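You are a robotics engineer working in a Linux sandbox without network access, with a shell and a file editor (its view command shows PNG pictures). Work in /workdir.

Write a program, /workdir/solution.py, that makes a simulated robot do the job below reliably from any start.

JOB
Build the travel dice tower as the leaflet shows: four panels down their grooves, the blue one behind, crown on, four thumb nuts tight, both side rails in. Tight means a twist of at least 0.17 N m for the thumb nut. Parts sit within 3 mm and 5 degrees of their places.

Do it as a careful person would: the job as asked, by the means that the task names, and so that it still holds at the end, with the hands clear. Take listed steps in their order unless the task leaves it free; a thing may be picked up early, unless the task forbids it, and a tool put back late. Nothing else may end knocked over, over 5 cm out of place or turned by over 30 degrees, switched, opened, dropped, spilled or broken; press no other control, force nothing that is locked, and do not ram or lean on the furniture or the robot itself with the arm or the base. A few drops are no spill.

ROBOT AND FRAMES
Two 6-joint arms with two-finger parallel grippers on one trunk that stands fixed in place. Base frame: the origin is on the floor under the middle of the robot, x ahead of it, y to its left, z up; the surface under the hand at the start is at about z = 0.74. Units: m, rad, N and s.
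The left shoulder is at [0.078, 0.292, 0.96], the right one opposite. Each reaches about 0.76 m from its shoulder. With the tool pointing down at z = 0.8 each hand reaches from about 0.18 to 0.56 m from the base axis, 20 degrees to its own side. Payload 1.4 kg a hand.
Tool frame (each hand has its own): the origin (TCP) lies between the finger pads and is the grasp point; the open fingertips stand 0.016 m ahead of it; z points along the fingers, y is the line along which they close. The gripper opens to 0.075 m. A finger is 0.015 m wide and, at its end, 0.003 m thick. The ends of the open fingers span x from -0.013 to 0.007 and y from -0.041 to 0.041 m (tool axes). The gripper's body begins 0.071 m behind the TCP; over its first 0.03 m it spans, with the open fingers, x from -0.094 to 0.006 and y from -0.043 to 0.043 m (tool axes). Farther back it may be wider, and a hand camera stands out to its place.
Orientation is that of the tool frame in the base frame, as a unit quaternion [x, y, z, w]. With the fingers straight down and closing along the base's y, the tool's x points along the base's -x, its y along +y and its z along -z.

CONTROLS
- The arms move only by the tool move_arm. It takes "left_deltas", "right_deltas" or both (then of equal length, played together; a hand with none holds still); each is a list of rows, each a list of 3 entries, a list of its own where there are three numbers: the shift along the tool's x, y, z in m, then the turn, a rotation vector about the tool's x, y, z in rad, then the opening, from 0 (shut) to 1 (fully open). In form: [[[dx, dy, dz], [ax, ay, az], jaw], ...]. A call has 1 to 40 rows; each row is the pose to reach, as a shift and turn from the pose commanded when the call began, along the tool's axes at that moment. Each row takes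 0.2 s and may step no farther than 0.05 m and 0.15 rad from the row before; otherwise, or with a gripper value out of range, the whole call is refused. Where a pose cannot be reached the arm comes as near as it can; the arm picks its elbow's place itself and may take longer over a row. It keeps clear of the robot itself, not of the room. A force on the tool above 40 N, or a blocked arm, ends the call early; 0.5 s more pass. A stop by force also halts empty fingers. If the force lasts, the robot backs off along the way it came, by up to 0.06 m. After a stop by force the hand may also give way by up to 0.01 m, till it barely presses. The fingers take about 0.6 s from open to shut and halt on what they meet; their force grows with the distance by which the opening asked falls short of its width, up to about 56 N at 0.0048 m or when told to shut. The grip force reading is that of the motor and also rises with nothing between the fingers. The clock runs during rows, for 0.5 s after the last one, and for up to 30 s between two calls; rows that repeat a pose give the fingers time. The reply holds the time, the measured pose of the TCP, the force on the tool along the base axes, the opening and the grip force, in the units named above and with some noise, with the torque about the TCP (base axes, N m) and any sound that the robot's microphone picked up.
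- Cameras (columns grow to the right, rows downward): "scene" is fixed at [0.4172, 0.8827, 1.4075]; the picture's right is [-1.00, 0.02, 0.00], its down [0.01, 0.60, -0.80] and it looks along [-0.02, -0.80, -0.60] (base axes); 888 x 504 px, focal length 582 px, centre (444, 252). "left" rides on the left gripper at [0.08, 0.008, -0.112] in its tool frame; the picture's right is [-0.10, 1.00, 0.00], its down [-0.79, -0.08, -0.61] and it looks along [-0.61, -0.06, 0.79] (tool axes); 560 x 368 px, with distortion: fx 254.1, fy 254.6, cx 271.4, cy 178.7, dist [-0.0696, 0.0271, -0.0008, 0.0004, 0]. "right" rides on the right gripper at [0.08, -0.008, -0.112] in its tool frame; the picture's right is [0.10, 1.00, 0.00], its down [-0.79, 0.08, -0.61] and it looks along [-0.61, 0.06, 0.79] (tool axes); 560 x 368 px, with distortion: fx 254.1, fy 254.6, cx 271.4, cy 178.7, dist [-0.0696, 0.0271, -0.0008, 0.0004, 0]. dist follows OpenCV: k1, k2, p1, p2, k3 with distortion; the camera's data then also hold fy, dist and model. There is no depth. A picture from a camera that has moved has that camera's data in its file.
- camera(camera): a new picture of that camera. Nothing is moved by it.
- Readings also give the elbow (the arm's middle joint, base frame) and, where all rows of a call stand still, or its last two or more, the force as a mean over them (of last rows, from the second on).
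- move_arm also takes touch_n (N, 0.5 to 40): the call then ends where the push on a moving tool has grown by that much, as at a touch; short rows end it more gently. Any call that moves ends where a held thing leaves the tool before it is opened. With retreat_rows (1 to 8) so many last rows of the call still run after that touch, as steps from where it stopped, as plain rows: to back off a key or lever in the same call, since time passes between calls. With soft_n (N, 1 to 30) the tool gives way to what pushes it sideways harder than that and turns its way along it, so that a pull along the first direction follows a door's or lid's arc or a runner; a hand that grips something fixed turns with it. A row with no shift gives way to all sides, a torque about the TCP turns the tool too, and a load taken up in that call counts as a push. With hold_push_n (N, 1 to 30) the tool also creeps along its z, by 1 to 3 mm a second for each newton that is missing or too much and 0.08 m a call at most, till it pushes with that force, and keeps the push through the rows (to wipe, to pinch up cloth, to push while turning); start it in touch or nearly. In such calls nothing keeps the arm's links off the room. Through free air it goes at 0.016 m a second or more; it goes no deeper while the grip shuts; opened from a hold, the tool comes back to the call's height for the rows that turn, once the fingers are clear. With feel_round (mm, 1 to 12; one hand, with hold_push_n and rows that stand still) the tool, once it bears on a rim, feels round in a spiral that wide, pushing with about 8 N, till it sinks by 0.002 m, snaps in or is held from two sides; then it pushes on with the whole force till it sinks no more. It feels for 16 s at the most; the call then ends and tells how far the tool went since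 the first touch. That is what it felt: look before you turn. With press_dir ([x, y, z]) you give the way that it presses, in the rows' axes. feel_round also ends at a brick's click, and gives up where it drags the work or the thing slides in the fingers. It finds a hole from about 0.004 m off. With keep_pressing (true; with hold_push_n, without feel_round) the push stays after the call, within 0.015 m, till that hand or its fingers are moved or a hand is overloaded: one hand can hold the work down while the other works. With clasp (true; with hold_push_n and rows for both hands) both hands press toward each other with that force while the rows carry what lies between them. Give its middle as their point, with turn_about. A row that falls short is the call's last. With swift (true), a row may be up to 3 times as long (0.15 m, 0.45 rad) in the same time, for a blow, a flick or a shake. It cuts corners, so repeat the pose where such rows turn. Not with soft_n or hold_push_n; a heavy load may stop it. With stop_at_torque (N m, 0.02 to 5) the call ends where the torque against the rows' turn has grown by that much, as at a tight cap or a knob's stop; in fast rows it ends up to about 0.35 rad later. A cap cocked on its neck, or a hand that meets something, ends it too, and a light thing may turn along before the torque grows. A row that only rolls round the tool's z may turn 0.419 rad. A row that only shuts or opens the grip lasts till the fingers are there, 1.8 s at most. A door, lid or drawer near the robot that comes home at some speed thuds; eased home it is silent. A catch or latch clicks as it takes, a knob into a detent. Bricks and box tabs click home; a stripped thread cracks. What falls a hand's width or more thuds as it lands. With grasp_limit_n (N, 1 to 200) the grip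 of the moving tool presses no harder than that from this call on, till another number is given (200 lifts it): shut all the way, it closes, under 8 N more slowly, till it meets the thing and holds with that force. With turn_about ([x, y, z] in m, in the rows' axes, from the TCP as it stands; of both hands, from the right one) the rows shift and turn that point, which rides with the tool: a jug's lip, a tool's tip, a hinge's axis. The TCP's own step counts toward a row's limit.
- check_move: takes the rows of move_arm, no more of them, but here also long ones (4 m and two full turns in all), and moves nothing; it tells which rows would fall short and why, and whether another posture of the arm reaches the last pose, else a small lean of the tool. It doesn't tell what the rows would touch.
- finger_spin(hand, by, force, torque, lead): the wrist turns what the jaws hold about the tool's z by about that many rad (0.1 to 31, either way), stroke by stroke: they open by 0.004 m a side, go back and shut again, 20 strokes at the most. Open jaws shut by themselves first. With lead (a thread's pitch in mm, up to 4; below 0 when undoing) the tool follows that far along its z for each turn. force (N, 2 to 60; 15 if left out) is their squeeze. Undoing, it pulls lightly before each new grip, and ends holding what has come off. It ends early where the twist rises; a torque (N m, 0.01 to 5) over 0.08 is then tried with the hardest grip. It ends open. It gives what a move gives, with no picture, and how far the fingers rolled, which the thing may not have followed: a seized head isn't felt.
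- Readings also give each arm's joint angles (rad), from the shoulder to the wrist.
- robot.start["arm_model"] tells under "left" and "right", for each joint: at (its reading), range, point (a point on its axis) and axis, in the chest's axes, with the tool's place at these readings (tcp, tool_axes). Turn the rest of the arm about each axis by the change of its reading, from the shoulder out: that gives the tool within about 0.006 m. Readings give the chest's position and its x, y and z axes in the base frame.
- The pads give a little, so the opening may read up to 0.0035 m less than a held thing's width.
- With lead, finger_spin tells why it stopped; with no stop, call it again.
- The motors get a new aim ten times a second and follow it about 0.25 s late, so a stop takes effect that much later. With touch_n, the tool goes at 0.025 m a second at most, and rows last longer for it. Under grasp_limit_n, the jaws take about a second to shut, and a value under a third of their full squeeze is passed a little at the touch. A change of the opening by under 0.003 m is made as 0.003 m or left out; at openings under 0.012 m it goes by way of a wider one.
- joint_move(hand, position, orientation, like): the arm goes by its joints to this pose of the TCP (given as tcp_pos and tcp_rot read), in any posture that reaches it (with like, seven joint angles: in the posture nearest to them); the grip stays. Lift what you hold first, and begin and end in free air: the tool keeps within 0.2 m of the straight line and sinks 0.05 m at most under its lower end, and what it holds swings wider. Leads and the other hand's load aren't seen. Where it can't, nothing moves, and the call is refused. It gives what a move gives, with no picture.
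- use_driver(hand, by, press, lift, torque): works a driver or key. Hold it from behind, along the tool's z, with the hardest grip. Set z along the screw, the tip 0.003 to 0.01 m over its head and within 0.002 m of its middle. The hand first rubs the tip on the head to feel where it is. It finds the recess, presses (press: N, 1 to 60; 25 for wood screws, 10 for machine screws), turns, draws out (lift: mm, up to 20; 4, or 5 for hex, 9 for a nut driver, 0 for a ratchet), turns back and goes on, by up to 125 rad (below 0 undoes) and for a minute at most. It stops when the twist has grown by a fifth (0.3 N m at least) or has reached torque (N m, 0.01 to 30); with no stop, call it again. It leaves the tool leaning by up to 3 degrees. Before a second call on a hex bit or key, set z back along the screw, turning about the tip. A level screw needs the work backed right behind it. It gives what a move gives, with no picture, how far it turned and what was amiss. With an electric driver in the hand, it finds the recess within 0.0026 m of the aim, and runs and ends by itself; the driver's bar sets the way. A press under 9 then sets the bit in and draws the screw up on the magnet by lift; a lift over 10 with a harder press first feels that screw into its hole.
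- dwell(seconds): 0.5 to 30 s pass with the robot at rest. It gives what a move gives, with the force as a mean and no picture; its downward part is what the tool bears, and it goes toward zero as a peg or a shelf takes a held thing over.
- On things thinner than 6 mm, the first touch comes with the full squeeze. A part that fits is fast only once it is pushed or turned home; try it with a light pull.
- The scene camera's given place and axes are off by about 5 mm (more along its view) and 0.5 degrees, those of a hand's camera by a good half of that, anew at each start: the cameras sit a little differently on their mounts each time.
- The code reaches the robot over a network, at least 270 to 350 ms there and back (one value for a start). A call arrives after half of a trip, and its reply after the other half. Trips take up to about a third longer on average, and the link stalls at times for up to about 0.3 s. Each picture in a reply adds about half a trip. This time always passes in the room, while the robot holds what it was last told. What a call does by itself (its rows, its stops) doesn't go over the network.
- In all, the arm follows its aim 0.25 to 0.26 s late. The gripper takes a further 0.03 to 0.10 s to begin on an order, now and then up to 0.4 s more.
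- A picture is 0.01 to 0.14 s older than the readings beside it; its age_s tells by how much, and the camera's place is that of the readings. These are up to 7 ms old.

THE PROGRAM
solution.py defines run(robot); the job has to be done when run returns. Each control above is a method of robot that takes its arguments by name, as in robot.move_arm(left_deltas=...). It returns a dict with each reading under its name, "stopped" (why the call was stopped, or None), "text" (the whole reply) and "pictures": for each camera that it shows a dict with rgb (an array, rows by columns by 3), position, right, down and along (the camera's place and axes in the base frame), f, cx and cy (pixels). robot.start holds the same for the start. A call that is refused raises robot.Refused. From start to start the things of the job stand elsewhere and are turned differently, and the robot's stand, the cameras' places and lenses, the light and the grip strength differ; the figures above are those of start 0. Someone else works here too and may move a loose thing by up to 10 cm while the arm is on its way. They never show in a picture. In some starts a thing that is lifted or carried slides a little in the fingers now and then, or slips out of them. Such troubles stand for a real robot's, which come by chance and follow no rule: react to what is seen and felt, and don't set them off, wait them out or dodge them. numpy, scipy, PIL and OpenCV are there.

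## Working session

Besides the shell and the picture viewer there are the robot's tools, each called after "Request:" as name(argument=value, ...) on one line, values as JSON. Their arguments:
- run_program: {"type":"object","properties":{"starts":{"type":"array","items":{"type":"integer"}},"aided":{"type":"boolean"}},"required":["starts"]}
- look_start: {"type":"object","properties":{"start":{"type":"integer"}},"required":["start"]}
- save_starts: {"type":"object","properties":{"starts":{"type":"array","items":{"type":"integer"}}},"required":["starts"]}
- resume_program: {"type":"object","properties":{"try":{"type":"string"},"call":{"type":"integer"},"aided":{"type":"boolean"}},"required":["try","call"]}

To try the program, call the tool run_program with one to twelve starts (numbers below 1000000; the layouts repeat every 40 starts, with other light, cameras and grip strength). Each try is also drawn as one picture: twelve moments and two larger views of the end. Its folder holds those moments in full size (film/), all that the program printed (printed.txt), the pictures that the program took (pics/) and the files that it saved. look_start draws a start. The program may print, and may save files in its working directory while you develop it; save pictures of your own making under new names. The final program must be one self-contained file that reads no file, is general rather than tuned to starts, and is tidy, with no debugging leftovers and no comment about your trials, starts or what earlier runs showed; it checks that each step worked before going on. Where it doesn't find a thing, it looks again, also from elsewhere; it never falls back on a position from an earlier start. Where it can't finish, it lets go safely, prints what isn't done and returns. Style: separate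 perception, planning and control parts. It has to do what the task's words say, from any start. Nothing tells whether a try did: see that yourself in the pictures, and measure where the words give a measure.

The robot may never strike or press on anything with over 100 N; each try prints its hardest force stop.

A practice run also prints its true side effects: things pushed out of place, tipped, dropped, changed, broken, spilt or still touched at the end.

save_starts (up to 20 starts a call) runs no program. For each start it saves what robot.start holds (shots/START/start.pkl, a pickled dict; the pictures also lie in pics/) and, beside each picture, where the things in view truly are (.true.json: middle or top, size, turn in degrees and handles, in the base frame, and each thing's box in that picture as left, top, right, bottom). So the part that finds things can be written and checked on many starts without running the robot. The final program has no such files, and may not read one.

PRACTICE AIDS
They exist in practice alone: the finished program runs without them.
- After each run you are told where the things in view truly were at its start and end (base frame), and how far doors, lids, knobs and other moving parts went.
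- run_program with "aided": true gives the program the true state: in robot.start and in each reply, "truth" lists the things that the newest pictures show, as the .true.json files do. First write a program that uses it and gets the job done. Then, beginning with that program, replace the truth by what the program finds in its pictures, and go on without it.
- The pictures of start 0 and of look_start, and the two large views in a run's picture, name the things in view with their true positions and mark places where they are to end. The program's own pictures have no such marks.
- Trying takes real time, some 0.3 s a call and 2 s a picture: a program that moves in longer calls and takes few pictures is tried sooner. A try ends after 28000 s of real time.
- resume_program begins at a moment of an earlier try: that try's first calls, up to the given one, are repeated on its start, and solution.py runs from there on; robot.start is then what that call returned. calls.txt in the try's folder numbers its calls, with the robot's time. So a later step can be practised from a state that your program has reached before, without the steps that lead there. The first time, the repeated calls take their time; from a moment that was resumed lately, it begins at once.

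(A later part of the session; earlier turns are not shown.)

```bash
cd /workdir && cp -r src bak/src_027 && cat src/80_job.py
```

```text
# ======================================================================
# The job
# ======================================================================

JOLT = sd6(0.8, 0, 0, 0.4)
NUDGED = (sd6(3, 0.1, 0.05, 1.5),)
SHOVED = NUDGED + (sd6(12, 0.1, 0.05, 6),)
SLID = (sd_in_pads(3, 3), sd_in_pads(8, 9))
LIGHT_GRIP = 18
TWIST_AIMS = (0.34, 0.32, 0.3, 0.28)  # N m as read, friction included; less if the fingers keep slipping


class Builder:
    """The steps of the job and the skills that they share."""

    def __init__(self, robot):
        self.world = World(robot.start)
        self.arms = Arms(robot, self.world)
        self.start_pictures = robot.start['pictures']

    # -- looking

    def look(self, hand, *names, wider=NUDGED):
        """Takes a picture and corrects the poses of these things; tells for each whether it was seen."""
        world = self.world
        view, seen = world.view(hand, self.arms.picture(hand)), []
        for name in names:
            by_crown = name == 'frame' and world.things['crown'].parent == 'frame' and world.recognise(view, 'crown', wider)
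            if world.root(name):
                leeway = SLID[:1 + (name not in NUTS)] if name not in NUTS or world.root(name) == hand else ()
            else:
                leeway = () if by_crown or name != 'frame' and world.base(name) == 'frame' else wider
            seen.append(world.recognise(view, name, leeway) or by_crown or False)
        return seen

    def face(self, hand, groups, distances, unlike=(), **wishes):
        """Takes a hand to where its camera sees these groups of points."""
        for attempt in range(2):
            for q in choose_view(self.world, hand, groups, distances, unlike, **wishes):
                if np.array_equal(q, self.world.q[hand]) or self.arms.travel(hand, q, jaw=OPENING):
                    return self.world.camera(hand)[0][:3, 3]
            if attempt or self.holding(OTHER[hand]):
                raise Trouble(f'the {hand} hand finds no place to look from')
            self.arms.park(OTHER[hand])

    def holding(self, hand):
        return next((name for name in self.world.known() if self.world.things[name].parent == hand), None)

    def eye_at(self, point):
        """The free hand that is nearer to a point."""
        return max(SIDE, key=lambda hand: (not self.holding(hand), SIDE[hand] * point[1]))

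    def eye_for(self, name):
        world = self.world
        return self.eye_at((world.pose(name) if name in world.known() else world.things[name].last_seen)[:3, 3])

    def inspect(self, hand, name, also=(), before=(), unlike=(), wider=NUDGED, tries=3):
        """Looks at a thing from one place after another, until it is seen."""
        eyes, size = list(unlike), self.world.things[name].shape.radius
        for _ in range(tries):
            eyes.append(self.face(hand, [marks_of(self.world, name)], (0.17 + 0.6 * size, 0.22 + size), eyes))
            if self.look(hand, *before, name, *also, wider=wider)[len(before)]:
                return True
        return False

    def find(self, hand, name, centre, reach):
        """Searches the table round a point for the frame, the stand or the tray."""
        world, eyes, thing = self.world, [], self.world.things[name]
        near_yaw, shape = None if thing.last_seen is None else yaw_of(thing.last_seen), None
        if name == 'stand':
            shape = stand_shape([panel for panel in world.on('stand') if panel != 'clear'])
        elif name == 'frame':
            shape = frame_shape(b for part in world.on('frame') if part != 'clear'
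                                for b in world.things[part].shape.placed(world.things[part].T))
        for attempt in range(7):
            spot = np.array(centre) + world.rng.uniform(-0.08, 0.08, 2) * (attempt > 0)
            eyes.append(self.face(hand, [disc(spot, 0.15, TABLE + 0.03)], (0.33, 0.45), eyes[-2:]))
            view = world.view(hand, self.arms.picture(hand))
            for seen in world.scan(view, name, centre, reach, shape, near_yaw=near_yaw if attempt < 4 else None)[:1]:
                if seen.merit() > 0.52:
                    world.adopt(hand, name, seen)
                    if self.inspect(hand, name, unlike=eyes[-1:], wider=SHOVED, tries=2):
                        return
                    world.forget(name, remember=False)
        raise Trouble(f'the {name} was not found')

    # -- the first look round

    def learn_cameras(self):
        for hand in SIDE:
            picture = self.start_pictures[hand]
            for attempt in range(4):
                if self.world.learn_mount(hand, picture):
                    break
                self.arms.slide(hand, shift(0, 0.03 * SIDE[hand], 0) @ self.world.pose(hand) @ turn('z', 0.2))
                picture = self.arms.picture(hand)
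            self.world.view(hand, picture)

    def survey(self):
        world = self.world
        if 'tray' not in world.known():
            self.find('right', 'tray', (0.44, -0.28), 0.2)
        if 'stand' not in world.known():
            self.find('left', 'stand', (0.41, 0.3), 0.2)
        self.arms.park('right')
        middle = (world.pose('stand')[:2, 3] + world.pose('tray')[:2, 3]) / 2
        if 'frame' not in world.known():
            self.find('left', 'frame', middle, 0.2)
        world.charted = True
        self.arms.park('left')
        if not self.inspect('right', 'frame', also=['tray', 'stand'], wider=SHOVED):
            world.forget('frame')
            raise Trouble('the frame is not where it was seen')
        self.find_fittings()
        self.arms.park('right')
        front = min(apply(world.pose(name), world.things[name].shape.corners)[:, 0].min() for name in ('stand', 'tray'))
        strip = lattice(front - span(0, 0.13, 5), middle[1] + span(-0.1, 0.1, 5), [TABLE + MM])
        eyes = []
        while len(eyes) < 3 and (not eyes or world.table_edge > max(front - 0.07, 0.22)):
            eyes.append(self.face('left', [strip], (0.26, 0.34), eyes))
            self.look('left', 'frame', 'stand', 'tray')
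            world.find_table_edge(world.latest['left'], front, middle[1])

    def find_fittings(self):
        """Searches the tray, and round where they were last, for the missing crown, nuts and rails."""
        world, eyes = self.world, []
        leads = {kind: [] for kind in (('crown',), NUTS, RAILS)}
        spots, unseen = places_to_search(world)
        near = np.linalg.norm(spots[:, None] - spots, axis=2) < 0.11
        for _ in range(18):
            if set(FITTINGS) <= set(world.known()):
                return
            unseen[world.solid(FITTINGS).distance(spots - (0, 0, 6 * MM)) < 0] = 0
            best = (near @ unseen + 0.01 * world.rng.random(len(spots))).argmax()
            hand, wanted = self.eye_at(spots[best]), near[best] & (unseen >= np.median(unseen[near[best]]))
            eyes.append(self.face(hand, [spots[wanted]], (0.22, 0.32), eyes[-2:]))
            self.look(hand, 'tray', 'frame')
            for kind, poses in leads.items():
                world.spot_fittings(world.latest[hand], kind, spots[best], 0.16, poses)
            unseen[world.in_sight(hand, spots) & (np.linalg.norm(spots - spots[best], axis=1) < 0.16)] *= 0.45
            unseen[wanted] *= 0.8
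        raise Trouble('not found: ' + ', '.join(name for name in FITTINGS if name not in world.known()))

    # -- taking and letting go

    def stand_off(self, hand, T, room=None):
        """Joint readings a little back from a tool pose; with `room`, where that has space for them."""
        poses = np.array([shift(0, 0, up) @ T @ shift(0, 0, -back) for up, back in
                          [(0.012, 0.045), (0.005, 0.04), (0.03, 0.02), (0.042, 0.0), (0.0, 0.03)]])
        q, slack = self.world.joints_for(hand, within_reach(hand, poses, self.world.joints_for))
        return q[np.minimum(np.minimum(slack, room.gaps(q) if room else 1), SPARE_REACH / 2).argmax()]

    def reach_for(self, hand, name, grip):
        """Looks at a thing from just above and goes down round it with open fingers."""
        world, arms, kind = self.world, self.arms, kind_of(name)
        planned, holder = world.pose(name), world.things[name].parent
        arms.go(hand, self.stand_off(hand, planned @ grip, Room(world, hand, opening=OPENING, partner=False)), jaw=OPENING)
        seen = self.look(hand, *([holder] if holder else ['tray'] * (name in FITTINGS)), name)
        if not (seen[-1] or holder and seen[0]) or apart(planned, world.pose(name))[0] > 0.012:
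            raise Trouble(f'the {name} is not where it was')
        T = world.pose(name) @ grip
        arms.slide(hand, T @ shift(0, 0, -0.03), jaw=WIDTH[kind] + MARGIN[kind])
        arms.sync(hand)
        arms.slide(hand, T @ shift(0, 0, -0.01), step=7 * MM)
        arms.settle(hand, T, within=1.2 * MM)

    def feels(self, hand, name):
        """Whether the fingers stand as far apart as this thing is wide."""
        return -3.5 * MM < self.world.opening[hand] - WIDTH[kind_of(name)] < 2.5 * MM

    def take(self, hand, name, grip):
        world = self.world
        self.reach_for(hand, name, grip)
        self.arms.grip(hand, 0)
        print('gripped', name, world.opening[hand], untwist(inv(grip) @ world.relative(hand, name)))
        if not self.feels(hand, name):
            self.let_go(hand)
            raise Trouble(f'the fingers missed the {name}')
        world.things[name].taken_from = world.things[name].parent, world.things[name].T
        world.put(name, hand, self.between_pads(world.relative(name, hand), grip), sd_in_pads(1.5, 1.2))

    @staticmethod
    def between_pads(held, grip):
        """A thing's pose in the tool, squared up and centred as the pads make it."""
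        off = untwist(held @ grip)
        return twist(off * [1, 0, 1, 0, 1, 0]) @ inv(grip)

    def let_go(self, hand):
        """Opens the fingers a little and draws the hand back."""
        world, arms = self.world, self.arms
        arms.grip(hand, min(world.opening[hand] + RELEASE, OPENING))
        arms.slide(hand, world.chain(hand, self.stand_off(hand, arms.target(hand)))[6])

    # -- the frame

    def place_frame(self):
        """Carries the empty frame to where both hands reach it."""
        world = self.world
        goal = choose_frame_place(world)
        for _ in range(8):
            distance, angle = apart(world.pose('frame'), goal)
            if distance < 7 * MM and angle < 0.06:
                return
            way = frame_way(world, goal)
            hand, grip, count = choose_frame_grip(world, way)
            if hand is None:
                raise Trouble('the frame is out of reach')
            self.arms.park(OTHER[hand])
            self.take(hand, 'frame', grip)
            self.carry_frame(hand, way[:count])
            if not self.inspect(hand, 'frame', also=['stand', 'tray'], wider=SHOVED):
                raise Trouble('the frame is not where it was put')
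        raise Trouble('the frame does not get to its place')

    def carry_frame(self, hand, way):
        world, arms = self.world, self.arms
        grip, unloaded = inv(world.things['frame'].T), arms.lag[hand]
        raised = shift(0, 0, 9 * MM) @ arms.target(hand)
        for _ in range(4):
            arms.slide(hand, raised, step=4 * MM)
            arms.sync(hand)
            print('lift', untwist(inv(raised) @ world.pose(hand)), untwist(arms.lag[hand]), arms.reply[hand + '_force'])
        arms.follow(hand, shift(0, 0, 9 * MM) @ way @ grip)
        print('carried', untwist(inv(way[-1]) @ world.pose('frame')))
        arms.sync(hand)
        arms.slide(hand, shift(0, 0, 5 * MM) @ way[-1] @ grip, step=3 * MM)
        arms.lag[hand] = unloaded
        arms.slide(hand, way[-1] @ grip, step=3 * MM)
        print('down', untwist(inv(way[-1]) @ world.pose('frame')))
        self.leave_frame(hand)
        self.let_go(hand)

    def leave_frame(self, hand):
        """Lowers the frame onto the table, unless it stands there already."""
        world, T = self.world, self.world.pose('frame')
        standing = flat(T[0, 3], T[1, 3], TABLE, yaw_of(T))
        if T[2, 3] > TABLE + 3 * MM and self.feels(hand, 'frame'):
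            self.arms.slide(hand, standing @ inv(world.things['frame'].T), step=3 * MM)
        world.put('frame', None, standing, sd6(3, 0.2, 0.05, 1.5))

    # -- parts on their way to the frame

    def fetch(self, hand, name, seat):
        """Takes and lifts a part, unless the hand has it already, and tells its way into its seat."""
        world, arms = self.world, self.arms
        frame = world.pose('frame')[None]
        if self.holding(hand) != name:
            plan = rate_plans(world, hand, name, seat, frame)[1][0]
            if plan is None:
                raise Trouble(f'the {name} is out of reach')
            self.take(hand, name, plan[0])
            arms.slide(hand, shift(0, 0, 0.035) @ arms.target(hand), step=6 * MM)
            arms.sync(hand)
            self.look(hand, name)
        return rate_plans(world, hand, name, seat, frame, inv(world.relative(name, hand)))[1][0][1]

    def tool_for(self, hand, name, T):
        """The tool's pose that gives a held part this pose in the frame."""
        return self.world.pose('frame') @ T @ inv(self.world.relative(name, hand))

    def watch(self, hand, way):
        """Measures a held part against the frame with both cameras; tells how much doubt (m) is left."""
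        world, name = self.world, way.name
        seen = np.array([self.look(eye, 'frame', name) for eye in (hand, OTHER[hand])], bool)
        doubt = max(world.doubt(name, 'frame', (s * way.half * MM, 0, 0)) for s in (-1, 1))
        print('watch', way.values(world.relative(name, 'frame')), 'doubt %.2f' % (1000 * doubt))
        return doubt if seen.any(0).all() else math.inf

    def present(self, hand, way):
        """Brings a held part near its seat, and the other hand to where it sees both."""
        world, name, eyes = self.world, way.name, []
        q = world.joints_for(hand, np.array([self.tool_for(hand, name, T) for T in way.passes()]))[0]
        self.arms.go(hand, q[1])
        mouth = apply(world.pose('frame') @ way.seat, (0, 0, way.depth * MM))
        for bearable in (1.05, 1.2, 1.6):
            groups = [marks_of(world, 'frame', mouth), marks_of(world, name, mouth)]
            near, steep = ((0.11, 0.19), 0.0) if name in NUTS else ((0.17, 0.25), 0.3)
            eyes.append(self.face(OTHER[hand], groups, near, eyes, partner=q, steep=steep))
            if self.watch(hand, way) < bearable * MM:
                return self.arms.sync(hand)
        raise Trouble(f'the {name} cannot be seen well enough over the frame')

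    def steer(self, hand, way, *rows):
        """Takes a held part through rows of Entry values; tells where it has got to."""
        self.arms.follow(hand, [self.tool_for(hand, way.name, way.pose(*row)) for row in rows])
        at = way.values(self.world.relative(way.name, 'frame'))
        print('steer', np.array(rows[-1]), '->', at, self.arms.reply[hand + '_force'])
< truncated lines 290-388 >
...eight > before - 2:
                return height < (25 if way.name in PANELS else 5) - way.depth
        return True

    # -- the skills for each kind of part

    def insert_panel(self, hand, way):
        """One corner of the foot is swept along a post till it slips into the groove; then the other sinks in."""
        self.arms.slide(hand, self.tool_for(hand, way.name, way.pose(*OVER_GROOVE)), step=5 * MM)
        self.arms.sync(hand)
        self.watch(hand, way)
        self.poise(hand, way, (31, -2, -4, 0.1, 0.16))
        at = self.steer(hand, way, *np.linspace((31, -2, -4, 0.1, 0.16), (38.5, -2, -4, 0.1, 0.16), 5))
        inside, last = min(at[0] + 2.4, 38.5), (38.5, -2, -4, 0.1, 0.16)
        for sweep in (5, -6, 8, -9):
            far, pressed = (41, sweep, -4, 0.1, 0.16), (43.5, 0, -4, 0.1, 0.08)
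            at, last = self.steer(hand, way, *np.linspace(last, far, 9), *np.linspace(far, pressed, 7)), pressed
            if at[0] > inside:
                break
        self.steer(hand, way, *np.linspace(pressed, (43.5, 0, -4, 0.1, 0), 4),
                   *[(43.5 - k / 5, 0, -4 - k / 3, 0.1 - k / 150, 0.025 * math.sin(k * math.pi / 3)) for k in range(1, 13)],
                   *np.linspace((41, 0, -8, 0.02, 0), (40, 0, -16, 0, 0), 4))
        for swing in (0.04, 0.07, None):
            at = way.values(self.world.relative(way.name, 'frame'))
            if at[2] + 79 * at[3] < -8:
                return self.lower_home(hand, way, PANEL_HALF)
            if swing:
                self.steer(hand, way, *[(42, 0, -12 - k / 4, 0, swing * math.sin(k * math.pi / 4)) for k in range(1, 17)])
        return False

    def insert_crown(self, hand, way):
        """The crown circles a little as it sinks onto the studs' points."""
        self.poise(hand, way, (0, 0, 4))
        self.watch(hand, way)
        self.poise(hand, way, (0, 0, 3), 0.8 * MM)
        for radius in (1.5, 3, 4.5):
            t = np.arange(1, 19)
            wide = radius * np.minimum(1, np.minimum(t, 18 - t) / 4)
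            at = self.steer(hand, way, *np.column_stack([wide * np.cos(t), wide * np.sin(t), 2 - 0.55 * t, 0 * t, 0.008 * wide * np.sin(0.6 * t)]))
            if at[2] < -4.5:
                return self.lower_home(hand, way, 0)
        return False

    def insert_rail(self, hand, way):
        """One end of the rail goes into the slot and, clear of its floor, along to its end; then the other sinks in."""
        self.arms.slide(hand, self.tool_for(hand, way.name, way.pose(44, 0, 7, 0.09)), step=5 * MM)
        self.arms.sync(hand)
        self.watch(hand, way)
        self.poise(hand, way, (44, 0, 3, 0.09))
        for swing in (1.5, 3, 4.5):
            self.steer(hand, way, *[(44, swing * math.sin(k * math.pi / 3), 2 - 0.65 * k, 0.09) for k in range(1, 13)])
            self.steer(hand, way, *[(reach, 0, -3.5, 0.09) for reach in span(45, 54 + swing / 2, 8)])
            at = self.steer(hand, way, *[(55 - k / 4, 0, -4 - 0.45 * k, max(0.09 - 0.01 * k, -0.01), 0.012 * swing * math.sin(k * math.pi / 3))
                                         for k in range(1, 13)], (48, 0, -10), (48, 0, -10))
            if max(at[2], at[2] + 96 * at[3]) < -4:
                return True
            self.steer(hand, way, (48, 0, -4, 0.04), (46, 0, -1, 0.09))
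        return False

    def set_down(self, hand, way):
        self.poise(hand, way, (0, 0, 3 - way.depth))
        return self.steer(hand, way, *[(0, 0, h - way.depth) for h in (1, -1, -3, -3)])[2] < 2 - way.depth

    def insert_nut(self, hand, way):
        """The nut is set on the stud's point, turned and pulled lightly, at spot after spot till it holds."""
        self.poise(hand, way, (0, 0, 5))
        for radius, count in [(0, 1), (0, 1), (1.8, 5), (3.4, 9)]:
            self.watch(hand, way)
            for angle in np.arange(count) * 4 * math.pi / count:
                x, y = radius * math.cos(angle), radius * math.sin(angle)
                self.poise(hand, way, (x, y, 3.5), 0.8 * MM)
                self.steer(hand, way, *[(x, y, height) for height in (2.5, 1.5, 0.5, -0.5, -1.5, -3)],
                           *[(x + 1.5 * math.cos(t), y + 1.5 * math.sin(t), -4) for t in range(7)])
                pressed = self.steer(hand, way, *[(x, y, -5, 0, yaw) for yaw in span(0, FIRST_TURN, 10)])[2]
                pulled = self.steer(hand, way, *[(x, y, height, 0, FIRST_TURN) for height in (0, 6, 6, 6)])[2]
                if pulled < min(pressed + 2.2, 2):
                    self.steer(hand, way, *[(x, y, -3, 0, FIRST_TURN)] * 2)
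                    return True
        return False

    def screw_down(self, name):
        """Turns a nut down its thread, stroke by stroke with a light grip, and then tight."""
        world, arms = self.world, self.arms
        if world.things[name].parent != 'frame':
            self.fit_part(name)
        hand, G = choose_stroke(world, name)
        if hand is None:
            raise Trouble(f'the {name} is out of reach')
        arms.park(OTHER[hand])
        self.reach_for(hand, name, G[0])
        arms.lag[hand], wide, height, down = np.eye(4), WIDTH['nut'] + MARGIN['nut'], NUT_TRAVEL, False
        aims = itertools.chain(TWIST_AIMS, itertools.repeat(TWIST_AIMS[-1]))
        for _ in range(int(12 + 10 * NUT_TRAVEL / (STROKE_STEP * len(G)))):
            nut = world.pose(name)
            here = np.argmin([apart(world.pose(hand), T)[1] for T in nut @ G])
            back = nut @ G[np.r_[here:0:-3, 0, 0, 0]]
            arms.follow(hand, back, [wide] * (len(back) - 1) + [0], swift=True, grasp_limit_n=HARDEST_GRIP if down else LIGHT_GRIP)
            if not self.feels(hand, name):
                raise Trouble(f'the fingers missed the {name}')
            if down:
                resists = self.tighten(hand, nut, G[0], next(aims))
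            else:
                arms.follow(hand, nut @ G[np.r_[2:len(G):2, -1]], swift=True, stop_at_torque=0.1)
                resists = bool(arms.reply['stopped'])
            arms.grip(hand, wide)
            world.loosen(name, sd6(0, 0.6, 0, 0))
            world.loosen('frame', JOLT / 3)
            if not any(self.look(hand, 'frame', name)):
                raise Trouble('the frame is not where it was')
            before, height = height, self.over_seat(name)
            print('stroke', height, down, resists)
            if down and resists and height < 1.5:
                return self.let_go(hand)
            down = not down and (resists and height < 1.5 or max(before, height) < 0.2)
        raise Trouble(f'the {name} does not get tight')

    def tighten(self, hand, nut, grip, aim):
        """Turns by small steps till the twist is there, and presses the tower down so that it doesn't turn along."""
        arms, pressed, twists = self.arms, shift(0, 0, -12 * MM) @ nut, [0.0]
        arms.follow(hand, through([nut @ grip, pressed @ grip], 4 * MM, 1))
        for angle in np.arange(0.05, 0.85, 0.05):
            arms.follow(hand, [pressed @ turn('z', -angle) @ grip] * 2)
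            twists.append(arms.reply[hand + '_ft_torque'][2])
            if np.mean(twists[-2:]) > aim:
                break
        arms.follow(hand, through([pressed @ turn('z', -angle) @ grip, nut @ turn('z', 0.05 - angle) @ grip], 4 * MM, 1))
        print('twists', twists)
        return np.mean(twists[-2:]) > aim

    # -- when something has gone wrong

    def free_hand(self, hand):
        """Notes a part that has left the fingers; lets go of what isn't carried, and lifts the hand."""
        world, name = self.world, self.holding(hand)
        if name == 'frame':
            self.leave_frame(hand)
        elif name and self.feels(hand, name):
            return
        elif name:
            world.forget(name)
        if world.opening[hand] < OPENING - 5 * MM:
            self.let_go(hand)
        self.arms.rise(hand)

    def relocate(self, name):
        """Looks at the frame, the stand or the tray, and searches for it if it has gone; tells how far it moved."""
        world, hand = self.world, self.eye_for(name)
        if name in world.known():
            before = world.pose(name)
            if self.inspect(hand, name, wider=SHOVED, tries=2):
                return apart(before, world.pose(name))[0]
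            world.forget(name)
        self.find(hand, name, world.things[name].last_seen[:2, 3], 0.14)
        return apart(world.things[name].last_seen, world.pose(name))[0]

    def seek(self, name):
        """Looks for a part that has gone: in its seat and where it was taken from, then round about."""
        world, thing = self.world, self.world.things[name]
        world.forget(name)
        for holder, T in [('frame', SEAT[name] @ shift(0, 0, 3 * MM)), thing.taken_from] if thing.taken_from else []:
            world.put(name, holder, T, sd6(1, 3, 0.5, 1))
            if self.inspect(self.eye_for(name), name, before=[holder or 'tray'], wider=(), tries=2):
                return
            world.forget(name, remember=False)
        if name in PANELS:
            raise Trouble(f'the {name} is neither in the stand nor in its grooves')
        self.find_fittings()

    def study_nut(self, name):
        """Looks closely at a loose nut from several sides, and notes which way up it lies."""
        world, hand, eyes, merits = self.world, self.eye_for(name), [], np.zeros(3)
        middle = apply(world.pose(name), world.things[name].shape.middle)
        for _ in range(3):
            eyes.append(self.face(hand, [marks_of(world, name)], (0.14, 0.2), eyes, steep=0))
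            self.look(hand, 'tray', 'frame')
            found = [world.scan(world.latest[hand], name, middle, 0.02, keep=3, posture=k)[:1] for k in range(3)]
            merits += [sum(seen.merit() for seen in one) for one in found]
        print('postures', merits)
        if merits.max() < 1.3 or not found[merits.argmax()]:
            world.forget(name)
            raise Trouble(f'the {name} is not where it was')
        world.adopt(hand, name, found[merits.argmax()][0])

    def stand_up(self, name):
        """Rights a fallen nut: the hand takes it leaning one way and sets it down leaning the other."""
        world, arms = self.world, self.arms
        for _ in range(4):
            if not posture_of(world.pose(name)):
                return
            hand, grip, T = choose_tumble(world, name)
            if hand is None:
                raise Trouble(f'the fallen {name} is out of reach')
            self.take(hand, name, grip)
            arms.slide(hand, shift(0, 0, 0.035) @ arms.target(hand), step=6 * MM)
            arms.go(hand, world.joints_for(hand, shift(0, 0, 0.03) @ T)[0])
            arms.settle(hand, T, within=1.5 * MM)
            world.put(name, None, world.pose(name), sd6(3, 3, 1, 1))
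            self.let_go(hand)
            self.study_nut(name)
        raise Trouble(f'the {name} does not stand up')

    def put_back(self, hand):
        """Sets a held part down where it was taken from."""
        world, arms, name = self.world, self.arms, self.holding(hand)
        holder, T = world.things[name].taken_from
        clear = 22 * MM if holder == 'stand' else 3 * MM

        def tool(up, across=0.0):
            return shift(0, 0, up) @ world.pose(holder) @ T @ shift(0, across) @ inv(world.relative(name, hand))
        arms.go(hand, world.joints_for(hand, tool(0.035))[0])
        self.look(hand, holder or 'tray', name)
        arms.settle(hand, tool(clear))
        arms.follow(hand, [tool(up, 0.1 * up * math.sin(k)) for k, up in enumerate(np.arange(clear, -3 * MM, -MM))])
        world.put(name, holder, T, sd6(1.5, 0.5, 0.5, 1))
        self.let_go(hand)

    def survey_again(self, subject):
        """Finds the frame anew, and the stand or the tray that a step takes its part from."""
        world, thing = self.world, self.world.things.get(subject)
        self.relocate('frame')
        for name in ('stand', 'tray'):
            needed = subject == 'frame' or thing and thing.parent not in ('frame', *SIDE) and (subject in PANELS) == (name == 'stand')
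            if (needed or name not in world.known()) and self.relocate(name) > 5 * MM and name == 'tray':
                for fitting in set(FITTINGS) & set(world.on(None)):
                    world.forget(fitting)

    def recover(self, subject, afresh):
        """Frees the hands and finds again what a step needs; with `afresh`, a held part is put back first."""
        world = self.world
        for hand in SIDE:
            self.free_hand(hand)
        if world.table_edge is None:
            return
        try:
            world.charted = False
            self.survey_again(subject)
        finally:
            world.charted = True
        if world.root(subject) in SIDE:
            if afresh:
                self.put_back(world.root(subject))
        elif subject in SEAT:
            if subject not in world.known() or not self.inspect(self.eye_for(subject), subject, tries=2):
                self.seek(subject)
        self.find_fittings()
        if subject in NUTS and world.things[subject].parent in (None, 'crown'):
            self.study_nut(subject)

    # -- the leaflet

    def steps(self):
        """Each step's title, the thing that it handles, and its action."""
        def each(verb, action, names):
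            return [(f'{verb} the {name}', name, functools.partial(action, name)) for name in names]
        return [('learn the cameras', None, self.learn_cameras), ('find the kit', None, self.survey),
                ('set the frame', 'frame', self.place_frame), *each('fit', self.fit_part, PANELS + ('crown',) + NUTS),
                *each('tighten', self.screw_down, NUTS), *each('fit', self.fit_part, RAILS)]

    def clear_hands(self):
        """Puts back what the hands still hold and takes them away from the work."""
        for hand in SIDE:
            self.free_hand(hand)
            if self.holding(hand):
                self.put_back(hand)
        for hand in SIDE:
            self.arms.park(hand)

    def insist(self, title, subject, action):
        """Tries a step several times, each time a little differently; tells whether it worked."""
        for attempt in range(7):
            self.world.whim = 0.005 * attempt
            try:
                if attempt:
                    self.recover(subject, afresh=attempt in (3, 5))
                action()
                return True
            except (Trouble, np.linalg.LinAlgError) as trouble:
                print(f'{title}: {trouble}', loud=True)
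        return False


def run(robot):
    builder = Builder(robot)
    left_over = list(itertools.dropwhile(lambda step: builder.insist(*step), builder.steps()))
    titles = [title for title, _, _ in left_over]
    if not builder.insist('clear the hands', None, builder.clear_hands):
        titles.append('clear the hands')
    print('Not done: ' + ', '.join(titles) if titles else 'The dice tower is built.', loud=True)
```

```bash
cd /workdir && sed -n 286,392p src/80_job.py
```

```text
        """Takes a held part through rows of Entry values; tells where it has got to."""
        self.arms.follow(hand, [self.tool_for(hand, way.name, way.pose(*row)) for row in rows])
        at = way.values(self.world.relative(way.name, 'frame'))
        print('steer', np.array(rows[-1]), '->', at, self.arms.reply[hand + '_force'])
        return at

    def poise(self, hand, way, values, within=1.2 * MM):
        self.arms.settle(hand, self.tool_for(hand, way.name, way.pose(*values)), way.half * MM * 2, within, 5 * MM)

    def deliver(self, hand, name, seat, insert, holder='frame'):
        """Puts a part in a seat by the given skill, which tells whether it went in."""
        world, way, done = self.world, self.fetch(hand, name, seat), False
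        self.present(hand, way)
        try:
            done = insert(hand, way)
        finally:
            world.loosen('frame', JOLT)
            if not done and self.feels(hand, name):
                self.withdraw(hand, way)
        if not done:
            raise Trouble(f'the {name} did not go in')
        T = way.seat @ shift(0, 0, NUT_TRAVEL * MM * (insert == self.insert_nut))
        drop = max((world.relative(name, 'frame') - T)[2, 3] / MM, 0)
        world.put(name, holder, world.relative('frame', holder) @ T, sd6(0.5, 1.2 + 0.5 * drop, 0.3, 0.3))
        if name in RAILS:
            world.loosen(name, np.array([2 * MM, 0, 1.5 * MM, 0, 0.04, 0]))
        self.let_go(hand)

    def fit_part(self, name):
        """Takes a part to its seat with the hand that reaches best; a nut may change hands on the crown."""
        world, seat = self.world, SEAT[name]
        if world.things[name].parent != 'frame' or name in RAILS and self.stands_high(name):
            hand = world.root(name)
            if not hand:
                self.stand_up(name)
                hand, rating = choose_hand(world, name, seat)
                if name in NUTS and rating < 0.02 and world.pose(name)[2, 3] < TABLE + 0.1:
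                    self.deliver(choose_hand(world, name, NUT_REST)[0], name, NUT_REST, self.set_down, 'crown')
                    hand = choose_hand(world, name, seat)[0]
            self.deliver(hand, name, seat, getattr(self, 'insert_' + kind_of(name)))
        self.check_seated(name)

    def withdraw(self, hand, way):
        height = way.values(self.world.relative(way.name, 'frame'))[2]
        self.arms.slide(hand, shift(0, 0, (12 - min(height, 0)) * MM) @ self.world.pose(hand), step=5 * MM)
        self.arms.sync(hand)

    def stands_high(self, name):
        """Looks at a part that has been let go, and tells whether it has stuck on its way down."""
        world, eyes = self.world, []
        seen = any([self.look(eye, 'frame', name, wider=())[1] for eye in SIDE])
        for bearable in (1, 1.3) if name in RAILS else (2,):
            if not seen or max(world.doubt(name, 'frame', end) for end in ends_of(name)) > bearable * MM:
                seen |= self.inspect(self.eye_for(name), name, before=['frame'], unlike=eyes, wider=())
                eyes.append(world.camera(self.eye_for(name))[0][:3, 3])
        if not seen:
            raise Trouble(f'the {name} is not seen in its place')
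        print('seated', untwist(inv(SEAT[name]) @ world.relative(name, 'frame')), self.over_seat(name), max(world.doubt(name, 'frame', end) for end in ends_of(name)))
        return self.over_seat(name) > {'panel': 4, 'crown': 2, 'rail': 3.2, 'nut': math.inf}[kind_of(name)]

    def over_seat(self, name):
        """How far (mm) a part is above its seat, at its higher end."""
        return (apply(self.world.relative(name, 'frame'), ends_of(name))[:, 2].max() - SEAT[name][2, 3]) / MM

    def check_seated(self, name):
        """Sees that a part is in its seat; a panel or the crown is pressed home if it stands high."""
        high = self.stands_high(name)
        if high and name not in RAILS:
            self.press_home(name)
            high = self.stands_high(name)
        if high:
            raise Trouble(f'the {name} does not go home')
        if name in PANELS:
            self.note_home(name, self.world.things[name].T, 0.4)

    def note_home(self, name, T, doubt):
        """Takes a part that had the pose T in the frame to have sunk into its seat."""
        self.world.put(name, 'frame', shift(0, 0, (SEAT[name] - T)[2, 3]) @ T, sd6(0.5, doubt, 0.3, 0.3))

    def press_home(self, name):
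        """Takes hold of a part that has stuck and works it down."""
        world = self.world
        hand = choose_hand(world, name, SEAT[name])[0]
        plan = rate_plans(world, hand, name, SEAT[name], world.pose('frame')[None])[1][0]
        if plan is None:
            raise Trouble(f'the {name} is out of reach')
        self.take(hand, name, plan[0])
        T = world.things[name].taken_from[1]
        self.arms.follow(hand, [self.tool_for(hand, name, shift(0, 0, (SEAT[name][2, 3] - T[2, 3] - 8 * MM) * k / 16) @ T
                                              @ turn('y', 0.02 * math.sin(k * math.pi / 2))) for k in range(1, 17)])
        self.note_home(name, T, 1.2)
        self.let_go(hand)

    def lower_home(self, hand, way, reach):
        """Lets a part that has entered down into its seat, as far as the fingers have room."""
        lifts = np.arange(0, 30, 2)
        tools = shift(0, 0, lifts * MM) @ way.seat @ inv(self.world.relative(way.name, hand))
        short = lifts[np.argmax(finger_room(self.world, way.name, tools) > 2.5 * MM)]
        goal, height = (short or -5) - way.depth, way.values(self.world.relative(way.name, 'frame'))[2]
        while height > short + 3 - way.depth:
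            low = max(goal, height - 55)
            before, height = height, self.steer(hand, way, *[(reach, 0, h) for h in np.arange(low, height, 5)[::-1]])[2]
            if height > before - 2:
                return height < (25 if way.name in PANELS else 5) - way.depth
        return True

    # -- the skills for each kind of part
```

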